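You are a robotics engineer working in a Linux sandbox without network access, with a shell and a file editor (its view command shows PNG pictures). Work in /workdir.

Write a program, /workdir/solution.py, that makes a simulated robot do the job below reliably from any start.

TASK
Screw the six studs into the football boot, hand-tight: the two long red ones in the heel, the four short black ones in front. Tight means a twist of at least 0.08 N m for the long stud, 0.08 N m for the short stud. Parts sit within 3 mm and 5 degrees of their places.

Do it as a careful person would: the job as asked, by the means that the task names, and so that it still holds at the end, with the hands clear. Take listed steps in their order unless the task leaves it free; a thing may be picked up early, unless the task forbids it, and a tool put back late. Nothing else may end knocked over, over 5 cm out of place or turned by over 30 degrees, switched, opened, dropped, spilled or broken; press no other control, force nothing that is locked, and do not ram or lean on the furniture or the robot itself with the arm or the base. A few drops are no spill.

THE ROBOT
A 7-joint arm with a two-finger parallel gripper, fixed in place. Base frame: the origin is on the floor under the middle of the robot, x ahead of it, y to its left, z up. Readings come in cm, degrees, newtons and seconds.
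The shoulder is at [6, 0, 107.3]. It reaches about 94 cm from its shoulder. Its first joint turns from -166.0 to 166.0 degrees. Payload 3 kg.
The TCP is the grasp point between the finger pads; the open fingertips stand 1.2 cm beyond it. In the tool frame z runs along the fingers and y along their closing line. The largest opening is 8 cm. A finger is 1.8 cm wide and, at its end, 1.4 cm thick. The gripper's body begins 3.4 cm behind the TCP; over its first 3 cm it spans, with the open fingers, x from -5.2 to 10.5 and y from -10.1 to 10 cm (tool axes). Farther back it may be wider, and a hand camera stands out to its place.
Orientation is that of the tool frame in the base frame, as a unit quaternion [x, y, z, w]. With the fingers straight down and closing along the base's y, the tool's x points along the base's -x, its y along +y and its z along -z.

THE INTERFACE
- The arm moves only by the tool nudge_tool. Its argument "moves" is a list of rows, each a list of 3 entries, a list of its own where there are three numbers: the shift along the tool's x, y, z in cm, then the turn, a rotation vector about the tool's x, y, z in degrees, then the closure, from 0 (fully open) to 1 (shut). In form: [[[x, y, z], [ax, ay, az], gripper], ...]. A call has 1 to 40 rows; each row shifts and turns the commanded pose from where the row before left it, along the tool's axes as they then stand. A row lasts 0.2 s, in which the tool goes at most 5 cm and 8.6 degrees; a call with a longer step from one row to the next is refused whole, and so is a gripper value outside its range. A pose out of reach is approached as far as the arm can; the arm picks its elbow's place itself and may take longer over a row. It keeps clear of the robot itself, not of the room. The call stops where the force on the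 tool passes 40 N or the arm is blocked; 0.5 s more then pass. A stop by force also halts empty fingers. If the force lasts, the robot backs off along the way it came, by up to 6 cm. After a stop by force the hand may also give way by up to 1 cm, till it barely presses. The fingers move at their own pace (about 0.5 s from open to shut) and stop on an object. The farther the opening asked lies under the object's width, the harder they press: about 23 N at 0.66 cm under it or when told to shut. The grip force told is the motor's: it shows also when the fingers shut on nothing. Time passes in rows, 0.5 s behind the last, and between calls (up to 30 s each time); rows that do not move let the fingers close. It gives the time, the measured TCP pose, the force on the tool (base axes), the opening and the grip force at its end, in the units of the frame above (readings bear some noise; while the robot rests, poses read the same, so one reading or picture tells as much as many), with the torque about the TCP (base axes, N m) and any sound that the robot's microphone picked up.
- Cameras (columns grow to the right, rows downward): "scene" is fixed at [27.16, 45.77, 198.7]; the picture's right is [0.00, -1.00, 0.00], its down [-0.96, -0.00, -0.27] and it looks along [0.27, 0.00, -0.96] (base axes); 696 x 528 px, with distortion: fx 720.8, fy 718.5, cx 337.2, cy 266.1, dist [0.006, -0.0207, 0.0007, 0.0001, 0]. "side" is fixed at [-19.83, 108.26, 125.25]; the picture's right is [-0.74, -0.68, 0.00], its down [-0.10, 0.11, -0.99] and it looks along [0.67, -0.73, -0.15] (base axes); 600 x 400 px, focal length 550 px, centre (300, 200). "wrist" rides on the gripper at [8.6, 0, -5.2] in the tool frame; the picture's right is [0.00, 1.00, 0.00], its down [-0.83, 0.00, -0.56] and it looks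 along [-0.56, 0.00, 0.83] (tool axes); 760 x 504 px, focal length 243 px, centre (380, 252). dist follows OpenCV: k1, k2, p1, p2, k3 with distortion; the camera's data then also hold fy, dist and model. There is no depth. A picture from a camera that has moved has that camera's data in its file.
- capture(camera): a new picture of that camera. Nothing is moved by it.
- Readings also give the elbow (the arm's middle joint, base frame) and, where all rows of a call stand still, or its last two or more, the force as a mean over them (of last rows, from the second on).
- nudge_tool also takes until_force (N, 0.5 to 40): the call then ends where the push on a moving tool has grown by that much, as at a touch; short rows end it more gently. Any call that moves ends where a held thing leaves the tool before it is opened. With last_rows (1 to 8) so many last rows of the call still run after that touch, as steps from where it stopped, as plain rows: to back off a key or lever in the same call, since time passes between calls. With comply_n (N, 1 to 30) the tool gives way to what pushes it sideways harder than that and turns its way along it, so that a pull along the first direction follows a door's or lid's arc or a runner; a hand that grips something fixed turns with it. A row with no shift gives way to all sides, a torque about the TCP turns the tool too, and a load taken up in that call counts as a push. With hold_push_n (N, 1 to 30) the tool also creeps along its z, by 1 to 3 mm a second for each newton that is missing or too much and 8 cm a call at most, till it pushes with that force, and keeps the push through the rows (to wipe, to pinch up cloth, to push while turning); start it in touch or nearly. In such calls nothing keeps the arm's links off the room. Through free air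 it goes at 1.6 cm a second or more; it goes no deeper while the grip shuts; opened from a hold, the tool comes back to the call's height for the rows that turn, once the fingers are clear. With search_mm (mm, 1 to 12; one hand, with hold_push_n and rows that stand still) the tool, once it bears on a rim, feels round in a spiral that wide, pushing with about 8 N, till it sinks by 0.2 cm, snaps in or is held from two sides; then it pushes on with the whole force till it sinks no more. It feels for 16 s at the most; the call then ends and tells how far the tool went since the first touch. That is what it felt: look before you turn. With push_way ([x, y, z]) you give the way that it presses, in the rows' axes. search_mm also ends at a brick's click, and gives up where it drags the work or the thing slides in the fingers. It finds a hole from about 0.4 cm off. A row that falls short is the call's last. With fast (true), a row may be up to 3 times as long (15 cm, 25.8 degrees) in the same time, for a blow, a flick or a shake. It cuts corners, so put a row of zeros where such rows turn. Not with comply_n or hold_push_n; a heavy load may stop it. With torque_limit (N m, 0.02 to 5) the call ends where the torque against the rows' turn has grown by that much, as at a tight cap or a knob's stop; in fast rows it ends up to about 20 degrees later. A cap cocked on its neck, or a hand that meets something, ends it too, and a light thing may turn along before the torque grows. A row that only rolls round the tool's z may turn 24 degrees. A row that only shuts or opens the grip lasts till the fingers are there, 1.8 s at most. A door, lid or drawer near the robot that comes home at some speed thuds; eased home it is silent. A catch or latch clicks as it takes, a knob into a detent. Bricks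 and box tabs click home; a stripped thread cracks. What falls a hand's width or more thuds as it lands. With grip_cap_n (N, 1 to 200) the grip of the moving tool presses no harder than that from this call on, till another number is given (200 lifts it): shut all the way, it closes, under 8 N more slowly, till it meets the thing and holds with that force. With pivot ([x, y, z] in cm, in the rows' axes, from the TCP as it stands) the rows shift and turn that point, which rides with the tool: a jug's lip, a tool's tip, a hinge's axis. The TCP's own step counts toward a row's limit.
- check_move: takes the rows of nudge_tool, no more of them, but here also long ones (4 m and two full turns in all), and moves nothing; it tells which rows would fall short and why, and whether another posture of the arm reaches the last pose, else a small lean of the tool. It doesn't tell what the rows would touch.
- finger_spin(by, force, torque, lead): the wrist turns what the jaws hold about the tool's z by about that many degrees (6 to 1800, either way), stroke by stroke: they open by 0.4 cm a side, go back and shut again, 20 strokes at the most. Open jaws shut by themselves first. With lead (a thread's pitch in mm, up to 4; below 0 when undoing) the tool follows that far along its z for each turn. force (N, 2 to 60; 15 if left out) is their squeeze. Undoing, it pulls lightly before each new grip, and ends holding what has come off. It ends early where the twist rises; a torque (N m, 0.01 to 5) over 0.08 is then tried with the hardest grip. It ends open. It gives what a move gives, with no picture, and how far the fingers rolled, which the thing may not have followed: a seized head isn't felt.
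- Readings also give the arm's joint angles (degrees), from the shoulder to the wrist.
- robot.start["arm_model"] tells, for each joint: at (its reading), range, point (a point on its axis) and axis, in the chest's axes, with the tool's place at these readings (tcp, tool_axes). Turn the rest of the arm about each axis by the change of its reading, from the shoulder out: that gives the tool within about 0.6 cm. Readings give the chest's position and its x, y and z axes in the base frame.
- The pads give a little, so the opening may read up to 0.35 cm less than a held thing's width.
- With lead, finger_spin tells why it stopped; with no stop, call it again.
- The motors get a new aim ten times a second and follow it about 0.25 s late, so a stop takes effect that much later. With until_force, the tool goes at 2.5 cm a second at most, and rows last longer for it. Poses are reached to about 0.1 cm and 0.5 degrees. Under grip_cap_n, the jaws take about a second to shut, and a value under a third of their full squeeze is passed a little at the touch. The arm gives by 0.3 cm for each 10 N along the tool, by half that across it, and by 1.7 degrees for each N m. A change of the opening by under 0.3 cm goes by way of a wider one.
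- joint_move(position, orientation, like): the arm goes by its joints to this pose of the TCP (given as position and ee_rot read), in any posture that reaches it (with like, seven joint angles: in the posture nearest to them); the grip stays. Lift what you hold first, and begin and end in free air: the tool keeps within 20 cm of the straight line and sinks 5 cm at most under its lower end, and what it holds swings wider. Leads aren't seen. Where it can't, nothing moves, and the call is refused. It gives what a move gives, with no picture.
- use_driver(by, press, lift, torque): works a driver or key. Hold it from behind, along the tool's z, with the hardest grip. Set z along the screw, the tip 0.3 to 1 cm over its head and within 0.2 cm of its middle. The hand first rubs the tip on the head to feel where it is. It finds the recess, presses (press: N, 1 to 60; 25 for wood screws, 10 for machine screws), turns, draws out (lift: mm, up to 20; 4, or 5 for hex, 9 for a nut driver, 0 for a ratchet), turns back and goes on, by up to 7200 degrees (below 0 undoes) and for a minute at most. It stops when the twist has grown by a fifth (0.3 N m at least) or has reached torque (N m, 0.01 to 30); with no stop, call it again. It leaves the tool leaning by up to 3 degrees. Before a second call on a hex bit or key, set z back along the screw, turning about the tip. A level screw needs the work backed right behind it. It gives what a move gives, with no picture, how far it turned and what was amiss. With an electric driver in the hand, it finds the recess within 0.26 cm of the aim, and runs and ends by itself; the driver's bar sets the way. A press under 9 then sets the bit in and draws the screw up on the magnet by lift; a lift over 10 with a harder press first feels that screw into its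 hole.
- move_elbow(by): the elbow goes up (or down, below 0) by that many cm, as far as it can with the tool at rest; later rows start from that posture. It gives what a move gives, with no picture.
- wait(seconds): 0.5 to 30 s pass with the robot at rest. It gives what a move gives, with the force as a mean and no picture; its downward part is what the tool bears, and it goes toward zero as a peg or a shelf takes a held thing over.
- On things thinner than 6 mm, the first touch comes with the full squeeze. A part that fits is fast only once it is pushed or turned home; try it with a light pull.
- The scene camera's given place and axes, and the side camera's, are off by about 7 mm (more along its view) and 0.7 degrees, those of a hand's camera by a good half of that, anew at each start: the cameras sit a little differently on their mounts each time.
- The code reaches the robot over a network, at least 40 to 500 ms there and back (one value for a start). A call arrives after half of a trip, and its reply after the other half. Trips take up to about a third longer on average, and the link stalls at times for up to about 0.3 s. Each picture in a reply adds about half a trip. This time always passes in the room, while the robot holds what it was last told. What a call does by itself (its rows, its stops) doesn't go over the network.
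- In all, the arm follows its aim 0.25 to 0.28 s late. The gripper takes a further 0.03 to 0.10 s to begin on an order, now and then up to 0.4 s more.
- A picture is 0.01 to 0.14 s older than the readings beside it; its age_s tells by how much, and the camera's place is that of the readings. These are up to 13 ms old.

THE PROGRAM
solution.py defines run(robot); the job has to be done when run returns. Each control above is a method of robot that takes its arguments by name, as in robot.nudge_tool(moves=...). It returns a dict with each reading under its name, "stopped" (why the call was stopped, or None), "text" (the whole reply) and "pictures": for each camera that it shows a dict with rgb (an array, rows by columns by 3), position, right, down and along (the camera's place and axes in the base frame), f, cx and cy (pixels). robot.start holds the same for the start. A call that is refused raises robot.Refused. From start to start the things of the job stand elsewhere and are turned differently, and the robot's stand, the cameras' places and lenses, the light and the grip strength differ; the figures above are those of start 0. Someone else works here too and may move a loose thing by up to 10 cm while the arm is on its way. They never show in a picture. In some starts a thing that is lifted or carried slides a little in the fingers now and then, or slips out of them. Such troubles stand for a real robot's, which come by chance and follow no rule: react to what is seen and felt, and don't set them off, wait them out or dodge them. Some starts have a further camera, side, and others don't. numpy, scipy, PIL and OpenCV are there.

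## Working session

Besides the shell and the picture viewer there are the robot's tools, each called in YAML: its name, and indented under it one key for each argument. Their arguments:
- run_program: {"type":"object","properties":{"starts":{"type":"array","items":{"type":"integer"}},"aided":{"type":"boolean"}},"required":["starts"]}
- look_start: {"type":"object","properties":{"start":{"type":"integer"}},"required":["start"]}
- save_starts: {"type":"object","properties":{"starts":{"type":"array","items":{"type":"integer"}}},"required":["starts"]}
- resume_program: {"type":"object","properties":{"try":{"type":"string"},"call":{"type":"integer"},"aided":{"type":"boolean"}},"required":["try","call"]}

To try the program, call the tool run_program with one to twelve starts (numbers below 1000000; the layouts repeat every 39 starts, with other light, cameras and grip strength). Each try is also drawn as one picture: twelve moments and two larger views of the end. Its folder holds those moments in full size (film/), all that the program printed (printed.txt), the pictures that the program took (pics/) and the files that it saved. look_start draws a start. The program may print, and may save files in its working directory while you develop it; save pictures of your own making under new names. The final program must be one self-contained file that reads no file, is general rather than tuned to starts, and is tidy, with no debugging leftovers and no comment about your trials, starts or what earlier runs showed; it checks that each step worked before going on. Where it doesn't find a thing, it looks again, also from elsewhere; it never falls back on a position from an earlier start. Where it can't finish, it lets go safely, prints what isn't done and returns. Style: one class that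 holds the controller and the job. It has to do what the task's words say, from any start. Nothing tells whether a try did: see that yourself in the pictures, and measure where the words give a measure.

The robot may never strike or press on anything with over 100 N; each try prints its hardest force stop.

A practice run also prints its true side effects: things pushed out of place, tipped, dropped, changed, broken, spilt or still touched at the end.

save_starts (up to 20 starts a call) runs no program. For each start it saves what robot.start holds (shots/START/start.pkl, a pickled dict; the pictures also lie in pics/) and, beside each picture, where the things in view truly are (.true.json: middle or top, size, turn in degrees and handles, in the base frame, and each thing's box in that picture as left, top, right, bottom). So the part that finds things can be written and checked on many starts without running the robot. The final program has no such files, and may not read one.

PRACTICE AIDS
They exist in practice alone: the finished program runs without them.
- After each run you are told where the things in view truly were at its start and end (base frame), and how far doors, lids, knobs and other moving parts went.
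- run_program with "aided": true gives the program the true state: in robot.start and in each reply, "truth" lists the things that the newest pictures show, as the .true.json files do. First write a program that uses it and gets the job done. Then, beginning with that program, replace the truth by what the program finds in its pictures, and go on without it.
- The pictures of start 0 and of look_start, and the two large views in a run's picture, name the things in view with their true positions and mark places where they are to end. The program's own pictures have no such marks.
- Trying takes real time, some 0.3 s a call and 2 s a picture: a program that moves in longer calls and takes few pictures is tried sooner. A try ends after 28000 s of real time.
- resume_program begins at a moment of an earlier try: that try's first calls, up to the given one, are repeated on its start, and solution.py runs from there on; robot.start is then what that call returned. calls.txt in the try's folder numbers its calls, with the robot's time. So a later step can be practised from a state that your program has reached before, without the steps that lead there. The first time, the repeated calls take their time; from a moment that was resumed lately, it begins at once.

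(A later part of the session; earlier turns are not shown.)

```bash
cd /workdir; ls; ls dev runs | head -80; wc -l src/main.py; sed -n 1,330p src/main.py
```

```text
dev
pics
runs
shots
solution.py
src
start0
tmp
dev:
_st.py
ba.py
base.py
cls.py
col.py
dims.py
e1.py
e2.py
e3.py
e4.py
e5.py
e6.py
e7.py
e8.py
fitproto.py
handshape.py
lay.py
lay2.py
leaf.py
look7.py
mont.py
off.py
orth.py
reach.py
shape.py
t1.py
tri.py
vis0.py

runs:
003_start0
004_start0
005_start0
006_start0
007_start10
007_start13
007_start21
007_start25
007_start28
007_start30
007_start33
007_start37
008_start10
008_start21
009_start10
009_start49
009_start88
011_start0
011_start117
011_start39
011_start78
1164 src/main.py
"""Screws six studs hand-tight into the sole of a football boot.

Lengths are in cm, angles in degrees and places in the robot's base frame. A pose is a
place and a 3 x 3 matrix of axes. The hand's attitude is given by yaw (the heading of its
camera side) and tilt (about the closing line; above 0 the camera side is raised).
"""
import itertools
from types import SimpleNamespace as Record

import cv2
import numpy as np
from scipy.optimize import least_squares
from scipy.spatial.transform import Rotation

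UP = np.array([0.0, 0.0, 1.0])
STILL = [0.0, 0.0, 0.0]


def unit(v):
    return v / np.maximum(np.linalg.norm(v, axis=-1, keepdims=True), 1e-9)


def heading(angle):
    a = np.radians(angle)
    return np.stack([np.cos(a), np.sin(a), np.zeros_like(a)], -1)


def bearing(v):
    return np.degrees(np.arctan2(v[..., 1], v[..., 0]))


def wrap(angle, period=360):
    return (angle + period / 2) % period - period / 2


def ramp(x, zero, one):
    return np.clip((x - zero) / (one - zero), 0, 1)


def rotation(vector):
    return Rotation.from_rotvec(vector, degrees=True).as_matrix()


def turn_between(a, b):
    """The rotation vector from axes a to axes b, in a's own frame."""
    return Rotation.from_matrix(np.swapaxes(a, -1, -2) @ b).as_rotvec(degrees=True)


def attitude(yaw, tilt):
    angles = np.stack(np.broadcast_arrays(yaw, 180.0, tilt), -1)
    return Rotation.from_euler("ZXY", angles, degrees=True).as_matrix()


def combinations(*values):
    return [a.ravel().astype(float) for a in np.meshgrid(*values, indexing="ij")]


def circle(radius, z, count=18):
    return radius * heading(np.arange(count) * 360 / count) + z * UP


class StudFitter:
    """Finds the boot and the studs, sets fallen studs up, and screws each one in."""

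    # The boot, from the middle of its heel sockets: x toward the toe, y away from the robot.
    SOCKETS = np.array([[0, -2.27], [0, 2.27], [12.36, -2.85], [12.36, 2.94],
                        [18.14, -2.94], [18.14, 2.43]])
    SOCKET_NAMES = ["near heel", "far heel", "near middle", "far middle", "near toe", "far toe"]
    SOLE_HEIGHT = 10.78
    BOOT_PARTS = [(4.0, 0.0, 8.3, 4.25, 4.0, SOLE_HEIGHT),     # x, y, half length, half width,
                  (15.5, -0.1, 7.6, 4.95, 4.4, SOLE_HEIGHT),   # corner radius, height
                  (9.45, -0.1, 13.9, 5.35, 0.1, 1.0)]
    RACK = (14.5, 1.8, 1.6)         # half length, half width, height
    CARD_SLOPE, CARD_HEIGHT = 0.5, 27.0

    # A stud, from the underside of its flange (the seat): z toward the tip.
    SHANK, FLANGE, FLANGE_RADIUS, CAP = 0.5, 0.18, 0.975, 0.35
    BODY_TOP = {True: 1.53, False: 1.02}    # long, short
    PITCH = 0.1
    PROPPED_TILT = 37.0             # a stud also rests on its shank and its flange's rim

    PAD_MIDDLE, PAD_HALF = 0.35, (0.9, 0.85)
    PAD_OVER_SEAT = 0.38            # pads on the hexagon stay this far from the seat
    GRIP_FORCE = 20.0
    TIGHT_TORQUE = 0.15
    APPROACH = 3.5

    MAP_CORNER, MAP_SIZE, MAP_SCALE = (-32.0, -24.0), (360, 240), 5.0
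    CROP, CROP_SCALE, SUBPIXELS = 52, 12.0, 3

    def __init__(self, robot):
        self.robot = robot
        self.reading = robot.start
        self.width = min(robot.start["opening"], 8.0)
        model, chest = robot.start["arm_model"], np.array(robot.start["chest axes"])
        base = np.array(robot.start["chest position"])
        self.arm = Record(at=np.array(model["at"]), range=np.array(model["range"]),
                          points=base + np.array(model["point"]) @ chest,
                          axes=unit(np.array(model["axis"]) @ chest),
                          place=self.place, turn=self.turn)
        self.mount = np.zeros(6)    # correction of the hand camera's place and axes
        self.origin = self.yaw = self.sockets = None
        self.card = self.rack = self.free_counter = None
        self.studs = []             # loose studs
        self.held = None
        self.done = set()

    # ------------------------------------------------------------------ readings and moves

    @property
    def place(self):
        return np.array(self.reading["position"], float)

    @property
    def turn(self):
        return Rotation.from_quat(self.reading["ee_rot"]).as_matrix()

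    @property
    def closure(self):
        return 1 - self.width / 8

    def nudge(self, rows, **options):
        """Runs rows of (shift, turn); tells whether a guard in the options ended them."""
        moves = [[np.asarray(shift, float).tolist(), np.asarray(turn, float).tolist(), self.closure]
                 for shift, turn in rows]
        for i in range(0, len(moves), 40):
            self.reading = self.robot.nudge_tool(moves=moves[i:i + 40],
                                                 grip_cap_n=self.GRIP_FORCE, **options)
            if self.held and self.reading["opening"] < 0.9:
                self.held = None
                raise RuntimeError("the stud slipped out of the fingers")
            if self.reading["stopped"]:
                if options and "asked" in self.reading["stopped"]:
                    return True
                raise RuntimeError(self.reading["stopped"])
        return False

    def follow(self, places, turns, **options):
        places, turns = np.vstack([self.place, places]), np.concatenate([[self.turn], turns])
        shifts = np.einsum("nij,ni->nj", turns[:-1], np.diff(places, axis=0))
        return self.nudge(zip(shifts, turn_between(turns[:-1], turns[1:])), **options)

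    def glide(self, place, turn=None, step=2.0, **options):
        """Goes in a straight line."""
        twist = np.zeros(3) if turn is None else turn_between(self.turn, turn)
        count = int(max(np.linalg.norm(place - self.place) / step, np.linalg.norm(twist) / 8)) + 1
        part = np.arange(1, count + 1)[:, None] / count
        return self.follow(self.place + part * (place - self.place),
                           self.turn @ rotation(part * twist), **options)

    def settle(self, place, turn, within=0.08):
        for _ in range(3):
            if (np.linalg.norm(place - self.place) < within
                    and np.linalg.norm(turn_between(self.turn, turn)) < 0.7):
                break
            self.glide(place, turn)

    def set_fingers(self, width):
        self.width = width
        if width:
            self.held = None
        self.nudge([(STILL, STILL)])
        return self.reading["opening"]

    def travel(self, place, turn):
        """Goes to a pose in free air, by the lowest way that clears everything."""
        ends, turns = np.array([self.place, place]), np.array([self.turn] * 2 + [turn] * 2)
        best = None
        for height in (-20, -4, 4, 7, 11, 16):
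            raised = np.c_[ends[:, :2], np.maximum(ends[:, 2], self.origin[2] + height)]
            knots = self.postures(np.vstack([ends[0], raised, ends[1]]), turns)[0]
            joints = np.vstack([np.linspace(a, b, 50) for a, b in zip(knots, knots[1:])])
            points, _, places, axes = self.chain(joints)
            room = np.minimum(self.hand_room(places, axes, self.reading["opening"]).min(0),
                              self.arm_room(points))
            shortfall = max(0, min(1.2, room[0], room[-1]) - 0.15 - room.min())
            if best is None or shortfall < best[0] - 0.05:
                best = shortfall, room.min(), places, axes
            if not shortfall:
                break
        shortfall, room, places, axes = best
        if shortfall and room < -0.5:
            raise RuntimeError("there is no clear way to the next pose")
        places += np.linspace(ends[0] - places[0], ends[1] - places[-1], len(places))
        effort = np.maximum(np.linalg.norm(np.diff(places, axis=0), axis=1) / 3.8,
                            np.linalg.norm(turn_between(axes[:-1], axes[1:]), axis=1) / 7.5)
        effort = np.r_[0, np.cumsum(effort + 1e-6)]
        marks = np.linspace(0, effort[-1], int(effort[-1]) + 2)[1:]
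        index = np.interp(marks, effort, np.arange(len(effort)))
        before = np.minimum(index.astype(int), len(effort) - 2)
        part = (index - before)[:, None]
        self.follow(places[before] + part * (places[before + 1] - places[before]),
                    axes[before] @ rotation(part * turn_between(axes[before], axes[before + 1])))
        if np.linalg.norm(place - self.place) > 1.5:
            raise RuntimeError("the arm fell short of its aim")

    # ------------------------------------------------------------------ reach and clearance

    def chain(self, joints):
        """Joint points, joint axes and tool poses for rows of joint angles."""
        turn, shift = np.tile(np.eye(3), (len(joints), 1, 1)), np.zeros((len(joints), 3))
        points, axes = [], []
        for j in range(7):
            points.append(turn @ self.arm.points[j] + shift)
            axes.append(turn @ self.arm.axes[j])
            step = rotation(axes[j] * (joints[:, j:j + 1] - self.arm.at[j]))
            turn, shift = step @ turn, points[j] + np.einsum("nij,nj->ni", step, shift - points[j])
        return (np.stack(points, 1), np.stack(axes, 1),
                turn @ self.arm.place + shift, turn @ self.arm.turn)

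    def postures(self, places, turns):
        """Elbow-up joint angles for poses, and whether they reach them well within limits."""
        joints = np.tile([0.0, 25, 0, 85, 0, 70, 0], (len(places), 1))
        joints[:, 0] = bearing(places - self.arm.points[0])
        joints[:, 6] = joints[:, 0] + 90 - bearing(turns[:, :, 1])
        low, high = self.arm.range[:6, 0] + 12, self.arm.range[:6, 1] - 12
        low[2:], high[2] = (0, 44, low[4], 18), 0
        for _ in range(20):
            points, axes, place, turn = self.chain(joints)
            miss = np.hstack([places - place, 15 * np.cross(turn, turns, axis=1).sum(2)])
            effect = np.concatenate([np.cross(axes, place[:, None] - points), 30 * axes], 2)
            effect[:, 2] = 0
            normal = effect @ effect.transpose(0, 2, 1) + 2 * np.eye(7)
            joints += np.clip(np.degrees(np.linalg.solve(normal, effect @ miss[..., None])[..., 0]),
                              -20, 20)
            joints[:, :6] = np.clip(joints[:, :6], low, high)
        middle = self.arm.range[6].mean()
        joints[:, 6] = middle + wrap(joints[:, 6] - middle)
        in_range = abs(joints[:, 6] - middle) < self.arm.range[6, 1] - middle - 14
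        return joints, in_range & (np.linalg.norm(miss, axis=1) < 0.1)

    def on_boot(self, x, y, z=0.0):
        x, y, z = (np.asarray(v, float)[..., None] for v in (x, y, z))
        return self.origin + x * heading(self.yaw) + y * heading(self.yaw + 90) + z * UP

    @property
    def counter(self):
        return self.origin[2] - self.SOLE_HEIGHT

    def boot_solids(self):
        return [(self.on_boot(x, y, height - self.SOLE_HEIGHT), self.yaw, length, width, radius)
                for x, y, length, width, radius, height in self.BOOT_PARTS]

    def solids(self, without=None):
        """Upright rounded blocks: middle of the top, yaw, half length, half width, radius."""
        solids = self.boot_solids() + ([self.rack] if self.rack else [])
        solids += [(stud.middle + 1.1 * UP, 0, 1.15, 1.15, 1.15)
                   for stud in self.studs if stud is not without]
        return solids + [(self.sockets[k] + (self.BODY_TOP[k < 2] + self.CAP) * UP, 0, 1, 1, 1)
                         for k in self.done]

    def gap(self, points, without=None):
        """The distance of points from the counter, the leaflet and all solids."""
        x, y, z = np.moveaxis(points, -1, 0).astype(np.float32)
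        height = z - self.counter
        (ex, ey, _), (nx, ny, _) = self.card
        face = ((ex - x) * nx + (ey - y) * ny + self.CARD_SLOPE * height) / np.hypot(1, self.CARD_SLOPE)
        gap = np.minimum(height, np.maximum(face, height - self.CARD_HEIGHT))
        for top, yaw, length, width, radius in self.solids(without):
            (cx, cy, cz), (c, s, _) = top.tolist(), heading(float(yaw)).tolist()
            along = np.maximum(abs((x - cx) * c + (y - cy) * s) - (length - radius), 0)
            across = np.maximum(abs((y - cy) * c - (x - cx) * s) - (width - radius), 0)
            side, over = np.sqrt(along ** 2 + across ** 2) - radius, z - cz
            gap = np.minimum(gap, np.sqrt(np.maximum(side, 0) ** 2 + np.maximum(over, 0) ** 2)
                             + np.minimum(np.maximum(side, over), 0))
        return gap

    def hand_room(self, places, turns, opening, without=None):
        """The clearance of the fingers with their load, and of the rest of the hand."""
        def block(xs, ys, zs, radius):
            x, y, z = combinations(xs, ys, zs)
            return np.c_[x, y, z, np.full(len(x), radius)]

        inner, both, edges = opening / 2, np.array([[-1], [1]]), (-0.9, 0, 0.9)
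        fingers = [block(edges, both * (inner + np.array([0, 0.7, 1.4])), (1.2, 0.4), 0.1),
                   block(edges, both * (inner + np.array([0.2, 1.5])), [-0.5], 0.2),
                   block((-1, 1), both * (inner + np.array([0.6, 2.1])), (-1.5, -2.6), 0.3)]
        if self.held:
            fingers.append([np.r_[self.held.middle, 1.0]])
        rest = [block((-2.2, 0, 2.2), np.linspace(-10.1, 10.1, 13), [-3.4], 0.5),
                block((-2.2, 2.2), np.linspace(-10.1, 10.1, 9), (-7, -10.5), 0.5),
                block((-5.2, -3.7), (-1.8, 0, 1.8), (-4.4, -6.2, -8), 0.5),
                block([0], (0, -4.6), (-13, -16), 5.0), block([0], [0], (-19, -23), 5.4)]
        rest += [block([x], (-1.4, 0, 1.4), [z], 0.7)
                 for x, z in ((9.3, -4.8), (10.6, -6.6), (8.7, -8), (7.1, -6.1), (5, -8.5))]
        return np.array([(self.gap(places[:, None] + balls[:, :3] @ turns.transpose(0, 2, 1), without)
                          - balls[:, 3]).min(1) for balls in map(np.vstack, (fingers, rest))])

    def arm_room(self, points):
        part = np.linspace(0, 1, 5)[:, None]
        return self.gap((1 - part) * points[:, 3:4] + part * points[:, 4:5]).min(1) - 7.5

    def rate(self, places, turns, opening, without=None, approach=None):
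        """Costs of poses for tight room, a stretched arm and a long way; infinite if impossible."""
        fingers, rest = self.hand_room(places, turns, opening, without)
        cost = np.where((fingers > 0) & (rest > 0),
                        0.7 * ramp(fingers, 0.25, 0) + 1.5 * ramp(rest, 1.5, 0), np.inf)
        for part in (0,) if approach is None else (0, 1):
            ok = np.flatnonzero(np.isfinite(cost))
            if not len(ok):
                break
            there = (places + part * approach if part else places)[ok]
            joints, reached = self.postures(there, turns[ok])
            reached &= self.arm_room(self.chain(joints)[0]) > 0
            if part:
                for step in (there, (there + places[ok]) / 2):
                    reached &= self.hand_room(step, turns[ok], opening, without).min(0) > 0
            way = abs(joints - self.reading["joint angles"])[:, 3:].max(1)
            cost[ok] += np.where(reached, 0.4 * ramp(joints[:, 3], 65, 44)
                                 + 0.5 * ramp(joints[:, 5], 40, 18) + way / 600, np.inf)
        return cost

    # ------------------------------------------------------------------ pictures

    def make_view(self, picture):
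        """A picture without distortion, with soft maps of its colours."""
        lens = np.array([[picture["f"], 0, picture["cx"] - 0.5],
                         [0, picture.get("fy", picture["f"]), picture["cy"] - 0.5], [0, 0, 1]])
        rgb = np.ascontiguousarray(picture["rgb"])
        if picture.get("dist") is not None:
            rgb = cv2.undistort(rgb, lens, np.asarray(picture["dist"], float))
        rgb = rgb.astype(np.float32)
        logs = np.log(cv2.GaussianBlur(rgb, (0, 0), 0.6) + 6)
        view = Record(rgb=rgb, lens=lens, redness=logs[..., 0] - logs[..., 1],
                      blueness=logs[..., 2] - logs[..., 1],
                      told_eye=np.array(picture["position"], float),
                      told_axes=np.array([picture["right"], picture["down"], picture["along"]], float),
                      place=self.place, turn=self.turn, opening=self.reading["opening"])
        return self.aim_view(view, np.zeros(6))
```

```bash
cd /workdir; sed -n 330,760p src/main.py
```

```text
    @staticmethod
    def aim_view(view, mount):
        view.eye = view.told_eye + mount[:3] @ view.told_axes
        view.axes = rotation(mount[3:]).T @ view.told_axes
        view.matrix = view.lens @ view.axes
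        return view

    def look(self):
        picture = self.robot.capture(camera="wrist")["pictures"]["wrist"]
        return self.aim_view(self.make_view(picture), self.mount)

    @staticmethod
    def project(view, points):
        pixels = (points - view.eye) @ view.matrix.T
        return pixels[..., :2] / np.maximum(pixels[..., 2:], 1e-2)

    @staticmethod
    def on_level(view, pixels, z):
        rays = np.c_[pixels, np.ones(len(pixels))] @ np.linalg.inv(view.matrix).T
        return view.eye + rays * (z - view.eye[2]) / np.minimum(rays[:, 2:], -1e-3)

    def blank_out(self, mask, view, points):
        pixels = np.clip(self.project(view, points), -5000, 5000)
        cv2.fillConvexPoly(mask, cv2.convexHull(np.rint(pixels).astype(np.int32)), 0)

    def past_hand(self, view):
        """The pixels of a hand camera's view that the hand does not cover."""
        mask = np.ones(view.redness.shape, np.float32)
        inner = view.opening / 2 - 0.06
        for side in (-1, 1):
            pad = np.c_[tuple(combinations((-1, 1), (inner, inner + 1.6), (-0.6, 1.3)))]
            root = np.c_[tuple(combinations((-1.2, 1.2), (inner, inner + 2.9), [-3.4]))]
            self.blank_out(mask, view, view.place + (np.vstack([pad, root]) * (1, side, 1)) @ view.turn.T)
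        mask[int(self.project(view, view.place + view.turn @ (2.4, 0, -3.0))[1]):] = 0
        return mask

    def view_pose(self, target, yaw, tilt, distance):
        """The possible pose nearest to the wished one from which the camera sees target."""
        dyaw, dtilt, scale, side = combinations(np.arange(-60, 61, 15), np.arange(-30, 31, 10),
                                                (0.8, 1, 1.25), (0, 0.3))
        turns = attitude(yaw + dyaw, tilt + dtilt)
        sight = unit(np.c_[-0.56 + side, 0 * side, 0.83 + 0 * side]) * distance * scale[:, None]
        places = target - np.einsum("nij,nj->ni", turns, sight + (8.6, 0, -5.2))
        cost = (self.rate(places, turns, self.width) + abs(dyaw) / 25 + abs(dtilt) / 12
                + 4 * abs(scale - 1) + 2 * side)
        if not np.isfinite(cost.min()):
            raise RuntimeError("there is no pose to look from")
        return places[cost.argmin()], turns[cost.argmin()]

    def look_at(self, x, y, z, yaw, tilt, distance):
        """Looks at a place on the boot's map; yaw 0 is from the robot's side."""
        self.travel(*self.view_pose(self.on_boot(x, y, z), self.yaw - 90 + yaw, tilt, distance))
        return self.look()

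    # ------------------------------------------------------------------ the boot

    def rings(self, view, z):
        """Middles and radii of the round gaps in green areas, taken to lie at height z."""
        green = ((view.redness < -0.18) & (view.blueness < -0.1)).astype(np.uint8)
        contours, tree = cv2.findContours(green, cv2.RETR_CCOMP, cv2.CHAIN_APPROX_NONE)
        found = []
        for contour, links in zip(contours, tree[0] if contours else []):
            area = cv2.contourArea(contour)
            if links[3] >= 0 and 15 < area < 4000 and area > 0.8 * cv2.contourArea(cv2.convexHull(contour)):
                edge = self.on_level(view, contour[:, 0], z)[:, :2]
                m = cv2.moments((100 * (edge - edge[0])).astype(np.float32))
                if m["m00"]:
                    found.append([*(edge[0] + np.array([m["m10"], m["m01"]]) / m["m00"] / 100),
                                  np.sqrt(m["m00"] / np.pi) / 100])
        return np.reshape(found, (-1, 3))

    def match_boot(self, view):
        """Finds the pattern of sockets; its size in the picture tells the sole's height."""
        rings = self.rings(view, view.eye[2] - 1)
        spots, pattern = (rings[:, :2] - view.eye[:2]) @ (1, 1j), self.SOCKETS @ (1, 1j)
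        best = 0
        for (i, j), (a, b) in itertools.product(itertools.permutations(range(len(spots)), 2),
                                                ((0, 5), (1, 4), (0, 3), (1, 2))):
            scale = (spots[j] - spots[i]) / (pattern[b] - pattern[a])
            if not all(0.6 * abs(scale) < rings[k, 2] < 1.1 * abs(scale) for k in (i, j)):
                continue
            miss = abs((spots[i] + scale * (pattern - pattern[a]))[:, None] - spots) / abs(scale)
            hit = miss.min(1) < 0.4
            if hit.sum() < 5:
                continue
            terms, seen = np.c_[pattern[hit], np.ones(hit.sum())], spots[miss.argmin(1)[hit]]
            scale, shift = np.linalg.lstsq(terms, seen, rcond=None)[0]
            score = hit.sum() - abs(terms @ (scale, shift) - seen).mean() / abs(scale)
            if score > best:
                best = score
                self.origin = view.eye + np.array([shift.real, shift.imag, -1]) / abs(scale)
                self.yaw = np.angle(scale, deg=True)
                self.sockets = self.on_boot(*self.SOCKETS.T)
                self.card = self.on_boot(0, 5.5), heading(self.yaw + 90)
        return best > 0

    def swing_to(self, place, turn):
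        """A move by the joints into the elbow-up posture."""
        like = self.postures(place[None], turn[None])[0][0]
        self.reading = self.robot.joint_move(position=place.tolist(), like=like.tolist(),
                                             orientation=Rotation.from_matrix(turn).as_quat().tolist())

    def find_boot(self):
        pictures = self.robot.start["pictures"]
        if any(self.match_boot(self.make_view(pictures[name])) for name in ("scene", "wrist")):
            return
        shoulder, height = self.arm.points[0], self.place[2]
        toward = bearing(np.array(pictures["scene"]["along"]))
        for azimuth in np.clip(toward + np.array([-50, 0, 50, 25, -25]), -100, 100):
            try:
                self.swing_to(shoulder + 42 * heading(azimuth) + (height - shoulder[2]) * UP,
                              attitude(azimuth + 180, 0))
            except self.robot.Refused:
                continue
            for name in ("scene", "wrist"):
                if self.match_boot(self.make_view(self.robot.capture(camera=name)["pictures"][name])):
                    return
        raise RuntimeError("the boot was not found")

    def calibrate(self, views):
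        """Fits the hand camera's mount and the sockets' places to the rings in all views."""
        seen = []
        for view in views:
            clear = self.past_hand(view)
            for x, y, radius in self.rings(view, self.origin[2]):
                ring = np.array([x, y, self.origin[2]])
                miss = np.linalg.norm(self.sockets - ring, axis=1)
                rim = np.rint(self.project(view, ring + circle(1.0, 0))).astype(int)
                rim = np.clip(rim, 0, np.array(clear.shape[::-1]) - 1)
                if miss.min() < 2 and 0.6 < radius < 1 and clear[rim[:, 1], rim[:, 0]].all():
                    seen.append((view, miss.argmin(), self.project(view, ring)))
        if np.bincount([k for _, k, _ in seen], minlength=6).min() < 3:
            return False

        def misses(x):
            for view in views:
                self.aim_view(view, x[:6])
            sockets = np.c_[x[7:].reshape(6, 2), np.full(6, x[6])]
            pixels = [self.project(view, sockets[k]) - pixel for view, k, pixel in seen]
            return np.r_[np.ravel(pixels) / 0.2, x[:6] / 0.6]

        x = least_squares(misses, np.r_[self.mount, self.origin[2], self.sockets[:, :2].ravel()],
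                          x_scale="jac", loss="soft_l1", f_scale=2).x
        error = np.median(abs(misses(x)))
        self.mount, self.sockets = x[:6], np.c_[x[7:].reshape(6, 2), np.full(6, x[6])]
        self.origin = self.sockets[:2].mean(0)
        self.yaw = bearing(self.sockets[2:4].mean(0) - self.origin)
        return error < 2

    def measure_boot(self):
        """Looks at the boot from many sides; returns the views."""
        try:
            place, turn = self.view_pose(self.on_boot(9, -3), self.yaw - 90, 0, 26)
            self.swing_to(place, turn)
        except self.robot.Refused:
            self.travel(place, turn)
        views = [self.look()]
        self.match_boot(views[0])
        for wishes in ([(6, 0, 0, -90, 10, 20), (6, 0, 0, -45, -20, 19), (9, 0, 0, 0, 22, 17),
                        (12, 0, 0, 45, -20, 19), (12, 0, 0, 90, 10, 20)],
                       [(9, 0, 0, 60, 15, 25), (9, 0, 0, 0, -20, 22), (9, 0, 0, -60, 15, 25)]):
            views += [self.look_at(*wish) for wish in wishes]
            if self.calibrate(views):
                return views
        raise RuntimeError("the sockets could not be measured")

    # ------------------------------------------------------------------ the counter

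    def map_point(self, column, row, height=0.0):
        return self.on_boot(self.MAP_CORNER[0] + column / self.MAP_SCALE,
                            self.MAP_CORNER[1] + row / self.MAP_SCALE, height - self.SOLE_HEIGHT)

    def colour_layers(self, view):
        """Red, grey, dark grey, wood, and the wood's brightness against its surroundings."""
        light = view.rgb.mean(2) + 6
        red = ramp(view.redness, 0.5, 0.8)
        grey = ramp(view.blueness, -0.27, -0.13) * (1 - red) * ramp(view.redness, -0.3, -0.15)
        wood = (1 - grey) * (1 - red) * ramp(view.redness, 0, 0.12)
        usual = cv2.blur(wood * light + 0.1, (91, 91)) / cv2.blur(wood + 1e-3, (91, 91))
        contrast = wood * np.clip(np.log(light / usual), -0.25, 0.25)
        return np.dstack([red, grey, grey * ramp(light / usual, 0.95, 0.65), wood, contrast,
                          np.ones_like(red)]).astype(np.float32)

    def survey(self, views):
        """Maps the leaflet, the rack, the free counter and the loose studs."""
        open_views, low_views = [], []
        for view in views:
            layers, mask = self.colour_layers(view), self.past_hand(view)
            open_views.append(layers * mask[..., None])
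            for top, yaw, length, width, radius in self.boot_solids():
                x, y = combinations((radius - length, length - radius), (radius - width, width - radius))
                rim = (top + x[:, None] * heading(yaw) + y[:, None] * heading(yaw + 90))[:, None]
                rim = (rim + circle(radius + 0.15, 0)).reshape(-1, 3)
                self.blank_out(mask, view, np.vstack([rim, rim - (top[2] - self.counter) * UP]))
            low_views.append(layers * mask[..., None])

        def top_view(height):
            corner, total = self.map_point(0, 0, height), 0
            steps = self.map_point(1, 0, height) - corner, self.map_point(0, 1, height) - corner
            for view, layers in zip(views, open_views if height > self.SOLE_HEIGHT else low_views):
                total = total + cv2.warpPerspective(
                    layers, view.matrix @ np.column_stack([*steps, corner - view.eye]), self.MAP_SIZE,
                    flags=cv2.INTER_LINEAR | cv2.WARP_INVERSE_MAP)
            return total

        ground = top_view(0)
        wood = ground[..., 3] > 0.6 * ground[..., 5] + 0.1
        self.find_card(~wood & (ground[..., 5] > 0.5))
        self.find_rack(top_view(self.RACK[2]))
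        self.free_counter = cv2.distanceTransform(np.pad(wood, 1).astype(np.uint8),
                                                  cv2.DIST_L2, 3)[1:-1, 1:-1] / self.MAP_SCALE
        self.find_studs({height: top_view(height) for height in (0.9, 1.4, 1.9, 2.4, self.SOLE_HEIGHT + 1)})

    def find_card(self, covered):
        """The leaflet's foot is where the wood ends behind the free counter beside the heel."""
        scale, (x0, y0) = self.MAP_SCALE, self.MAP_CORNER
        run = int(3 * scale)
        solid = cv2.erode(covered.astype(np.uint8), np.ones((run, 1)), anchor=(0, 0))
        solid[:int((-3 - y0) * scale)], solid[-1] = 0, 1
        columns = np.arange(int((-21 - x0) * scale), int((-6 - x0) * scale))
        rows = solid[:, columns].argmax(0)
        half = len(columns) // 2
        slope = np.clip(np.median(rows[-half:] - rows[:half]) / (len(columns) - half), -0.4, 0.4)
        foot = self.map_point(0, np.percentile(rows - slope * columns, 30))
        self.card = foot, heading(self.yaw + 90 + np.degrees(np.arctan(slope)))

    def find_rack(self, layers):
        """The rack is a bar of wood that is lighter than the wood around it."""
        contrast = layers[..., 4] / np.maximum(layers[..., 5], 1)
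        length, width, height = self.RACK
        reach = int((length + 2) * self.MAP_SCALE)
        rows, columns = np.mgrid[-reach:reach + 1, -reach:reach + 1] / self.MAP_SCALE
        best = -np.inf
        for angle in np.arange(-40, 40.1, 1.0):
            c, s, _ = heading(angle)
            outside = np.maximum(abs(columns * c + rows * s) - length, abs(rows * c - columns * s) - width)
            edges = ((abs(outside) < 0.8) * -np.sign(outside)).astype(np.float32)
            score = cv2.filter2D(contrast, -1, edges, borderType=cv2.BORDER_CONSTANT)
            _, peak, _, (column, row) = cv2.minMaxLoc(score)
            if peak > best:
                best = peak
                self.rack = self.map_point(column, row, height), self.yaw + angle, length + 0.1, width + 0.05, 0.1

    def find_studs(self, levels):
        """A stud is a spot of its colour that all views put at the same place."""
        distance = np.hypot(*np.mgrid[-10:11, -10:11]) / self.MAP_SCALE
        spots = []
        for height, layers in levels.items():
            core, whole, around = (cv2.filter2D(layers, -1, (inside / inside.sum()).astype(np.float32))
                                   for inside in (distance < 0.7, distance < 1.0,
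                                                  (distance > 1.4) & (distance < 2.0)))
            enough = ramp(core[..., 5], 0.6, 1.6)
            core, whole, around = (a / np.maximum(a[..., 5:], 0.2) for a in (core, whole, around))
            scores = {True: (whole[..., 0] * 1.3 - around[..., 0]) * enough,
                      False: (core[..., 1] - 0.8 * around[..., 1] - whole[..., 0])
                      * ramp(whole[..., 2], 0.05, 0.25) * enough}
            for long, score in scores.items():
                peaks = (score > 0.3) & (score >= cv2.dilate(score, np.ones((9, 9))))
                spots += [Record(middle=self.map_point(column, row, height), long=long,
                                 score=score[row, column]) for row, column in zip(*np.nonzero(peaks))]
        self.studs, found = [], []
        for spot in sorted(spots, key=lambda spot: -spot.score):
            below = spot.middle - 1.5 * UP
            on_sole = spot.middle[2] > self.origin[2]
            if (self.gap(spot.middle) > 0.2 and (not on_sole or self.gap(below) < 0)
                    and all(np.linalg.norm((spot.middle - other.middle)[:2]) > 1.6 for other in found)):
                found.append(spot)
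        self.studs = found

    def look_around(self, thorough=False):
        """Views of the counter before and beside the boot; thorough ones also from elsewhere."""
        wishes = [(27, -6, -10, 20, 12, 27), (9, -9, -10, 0, 15, 27), (-11, -5, -10, -20, 12, 27)]
        if thorough:
            wishes += [(-8, 4, -10, -80, 10, 28), (9, 5, -10, 0, 35, 36), (27, 4, -10, 80, 10, 28)]
        views = []
        for wish in wishes:
            try:
                views.append(self.look_at(*wish))
            except RuntimeError as trouble:
                print("A view is left out:", trouble)
        return views

    # ------------------------------------------------------------------ the pose of a stud

    def stud_points(self, long):
        top = self.BODY_TOP[long]
        return np.vstack([circle(0.28, -self.SHANK), circle(0.28, 0),
                          circle(self.FLANGE_RADIUS, 0), circle(self.FLANGE_RADIUS, self.FLANGE),
                          circle(0.915, self.FLANGE, 6), circle(0.915, top, 6),
                          circle(0.53, top), circle(0.53, top + 0.27), circle(0.35, top + self.CAP)])

    def stud_middle(self, long):
        return UP * (self.BODY_TOP[long] + 0.15) / 2

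    def close_up(self, view, middle):
        """The view as a camera turned toward middle would have it, at a fixed scale."""
        size, along = self.CROP, unit(middle - view.eye)
        right = unit(np.cross(view.axes[1], along))
        focal = self.CROP_SCALE * np.linalg.norm(middle - view.eye)
        matrix = (np.array([[focal, 0, (size - 1) / 2], [0, focal, (size - 1) / 2], [0, 0, 1]])
                  @ np.array([right, np.cross(along, right), along]))
        warp = matrix @ np.linalg.inv(view.matrix)
        zoom = focal / view.lens[0, 0]
        layers = np.dstack([view.rgb, view.redness, view.blueness, self.past_hand(view)])
        if zoom < 0.8:
            layers = cv2.GaussianBlur(layers, (0, 0), 0.4 / zoom)
        layers = cv2.warpPerspective(layers, warp, (size, size))
        rgb, redness, blueness = layers[..., :3], layers[..., 3], layers[..., 4]
        clear = (layers[..., 5:] > 0.9).astype(np.float32)
        radius = np.hypot(*(np.mgrid[:size, :size] - (size - 1) / 2)) / self.CROP_SCALE
        rim = clear[..., 0] * (radius > 1.65)
        if rim.sum() < 50:
            raise RuntimeError("the stud is out of sight")
        light = rgb.mean(2) + 1
        usual = np.percentile(light[rim > 0], 60)
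        red = ramp(redness, 0.5, 0.85)
        tint = min(np.percentile(blueness[rim > 0], 35), -0.25)
        stud = np.maximum(red, ramp(blueness / tint, 0.85, 0.3))
        metal = stud * (1 - red) * ramp(light / usual, 0.55, 0.95)
        kinds = np.dstack([stud, red, 0.5 * metal]).astype(np.float32)
        rgb = rgb * np.minimum(1, 1.05 * usual / light)[..., None] / (0.6 * usual)
        return Record(eye=view.eye, matrix=matrix, rgb=rgb.astype(np.float32), kinds=kinds, clear=clear,
                      radius=radius, clutter=self.fill_in(kinds, rim, 4), blur=max(0.7, 0.75 * zoom))

    @staticmethod
    def fill_in(image, known, sigma):
        known = known.astype(np.float32) + 1e-5
        return (cv2.GaussianBlur(image * known[..., None], (0, 0), sigma)
                / cv2.GaussianBlur(known, (0, 0), sigma)[..., None])

    def draw_stud(self, crop, stud, middle, turn):
        """Labels: 0 nothing, 1 shank, 2 cap, 3 and 4 flange, 5 the hexagon's top, 6 to 11 its sides."""
        seat = middle - turn @ self.stud_middle(stud.long)
        eye, top = (crop.eye - seat) @ turn, self.BODY_TOP[stud.long]
        pixels = self.project(crop, stud.points @ turn.T + seat)
        pixels = np.rint(((pixels + 0.5) * self.SUBPIXELS - 0.5) * 16).astype(np.int32)
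        sides = np.flatnonzero(heading(np.arange(30.0, 360, 60)) @ eye > 0.8)
        parts = [[(pixels[:36], 1)],
                 [(pixels[36:72], 3), (pixels[54:72] if eye[2] > 0.1 else pixels[36:54], 4)],
                 [(pixels[[72 + k, 72 + (k + 1) % 6, 78 + k, 78 + (k + 1) % 6]], 6 + int(k)) for k in sides]
                 + [(pixels[78:84], 5)] * bool(eye[2] > top),
                 [(pixels[84:], 2)]]
        nearest = np.searchsorted([0, self.FLANGE, top], eye[2])
        labels = np.zeros((self.CROP * self.SUBPIXELS,) * 2, np.uint8)
        for i in sorted(range(4), key=lambda i: -abs(i - nearest)):
            for outline, label in parts[i]:
                cv2.fillConvexPoly(labels, cv2.convexHull(outline), label, 8, 4)
        return labels

    def paint(self, crop, labels, palette):
        image = cv2.resize(np.take(palette, labels, 0), (self.CROP,) * 2, interpolation=cv2.INTER_AREA)
        return cv2.GaussianBlur(image, (0, 0), crop.blur)

    def fit_colours(self, crop, labels):
        """The colours of the drawn faces, and the background, that explain the close-up best."""
        cover = self.paint(crop, labels, np.eye(12, dtype=np.float32))
        behind = self.fill_in(crop.rgb, cv2.erode((cover[..., 0] > 0.97) * crop.clear[..., 0], np.ones((2, 2))), 2)
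        faces = (cover[..., 1:] * crop.clear).reshape(-1, 11)
        rest = ((crop.rgb - cover[..., :1] * behind) * crop.clear).reshape(-1, 3)
        body = faces[:, 2:].sum(1) ** 2
        plain = body @ rest / (body.sum() + 1e-3)
        palette = np.zeros((12, 4), np.float32)
        palette[0, 3] = 1
        palette[1:, :3] = plain + np.linalg.solve(faces.T @ faces + 0.5 * np.eye(11),
                                                  faces.T @ (rest - faces.sum(1)[:, None] * plain))
        return palette, behind

    def mismatch(self, crops, stud, middle, turn, colours=None):
        """Differences between the close-ups and the drawn stud: in kinds of colour alone, or,
        with colours (one entry for each close-up; None fits them anew), in the pictures too."""
        kinds = np.zeros((12, 4), np.float32)
        kinds[0, 3], kinds[1:, 0], kinds[3:, 1] = 1, 1, stud.long
        kinds[1:, 2] = [0.2, 0.5] + [0 if stud.long else 0.1] * 9
        parts = []
        for i, crop in enumerate(crops):
            labels = self.draw_stud(crop, stud, middle, turn)
            drawn = self.paint(crop, labels, kinds)
            parts.append(0.35 * (drawn[..., :3] + drawn[..., 3:] * crop.clutter - crop.kinds) * crop.clear)
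            if colours:
                palette, behind = colours[i] or self.fit_colours(crop, labels)
                drawn = self.paint(crop, labels, palette)
                miss = (drawn[..., :3] + drawn[..., 3:] * behind - crop.rgb) * crop.clear
                parts.append(miss / np.sqrt(1 + 4 * miss ** 2))
        return np.ravel(parts)

    def refine(self, crops, stud, middle, turn, steps, exact=True, rounds=3, stiffness=0.0):
        """Improves a pose by multiples of steps (rows of shift and rotation vector);
        stiffness ties it to the pose given. Returns the cost and the pose."""
        def pose(x):
            return middle + x @ steps[:, :3], rotation(x @ steps[:, 3:]) @ turn

        def misses(x):
            return np.r_[self.mismatch(crops, stud, *pose(x), colours), stiffness * x]

        x, colours = np.zeros(len(steps)), None
        for _ in range(rounds):
            if exact:
                colours = [self.fit_colours(crop, self.draw_stud(crop, stud, *pose(x))) for crop in crops]
            now = misses(x)
            cost = now @ now
            slopes = np.array([misses(x + d) - misses(x - d) for d in np.eye(len(x))]) / 2
            normal = slopes @ slopes.T
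            normal += (0.01 * np.trace(normal) / len(x) + 1e-6) * np.eye(len(x))
            step, start = -np.linalg.solve(normal, slopes @ now), x
            for factor in (0.5, 1, 2, 4):
                trial = np.sum(misses(start + factor * step) ** 2)
                if trial < cost:
                    x, cost = start + factor * step, trial
            if abs(x - start).max() < 0.15:
                break
        return cost, *pose(x)

    def polish(self, crops, stud, middle, turn, upright):
        """Finds how the hexagon is turned, and refines the pose on the pictures' own colours."""
        for _ in range(2):
            spins = [turn @ rotation(angle * UP) for angle in np.arange(-30, 30, 7.5)]
            turn = min(spins, key=lambda t: np.sum(self.mismatch(crops, stud, middle, t, [None] * len(crops)) ** 2))
            steps = np.diag([0.04] * 3 + [3.0] * 3)[[0, 1, 2, 5] if upright else slice(6)]
            cost, middle, turn = self.refine(crops, stud, middle, turn, steps)
        return cost, middle, turn

    def likeness(self, crop, stud):
        """How well the stud's colour fills its drawn outline and stands out from the rest."""
        inside = self.paint(crop, self.draw_stud(crop, stud, stud.middle, stud.turn),
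                            (np.arange(12) > 2).astype(np.float32)) * crop.clear[..., 0]
        colour = crop.kinds[..., 1] if stud.long else crop.kinds[..., 0] - crop.kinds[..., 1]
        around = (crop.radius > 1.5) * (crop.radius < 1.9) * crop.clear[..., 0]
        return ((colour * inside).sum() / (inside.sum() + 5)
                - 0.7 * (colour * around).sum() / (around.sum() + 5))
```

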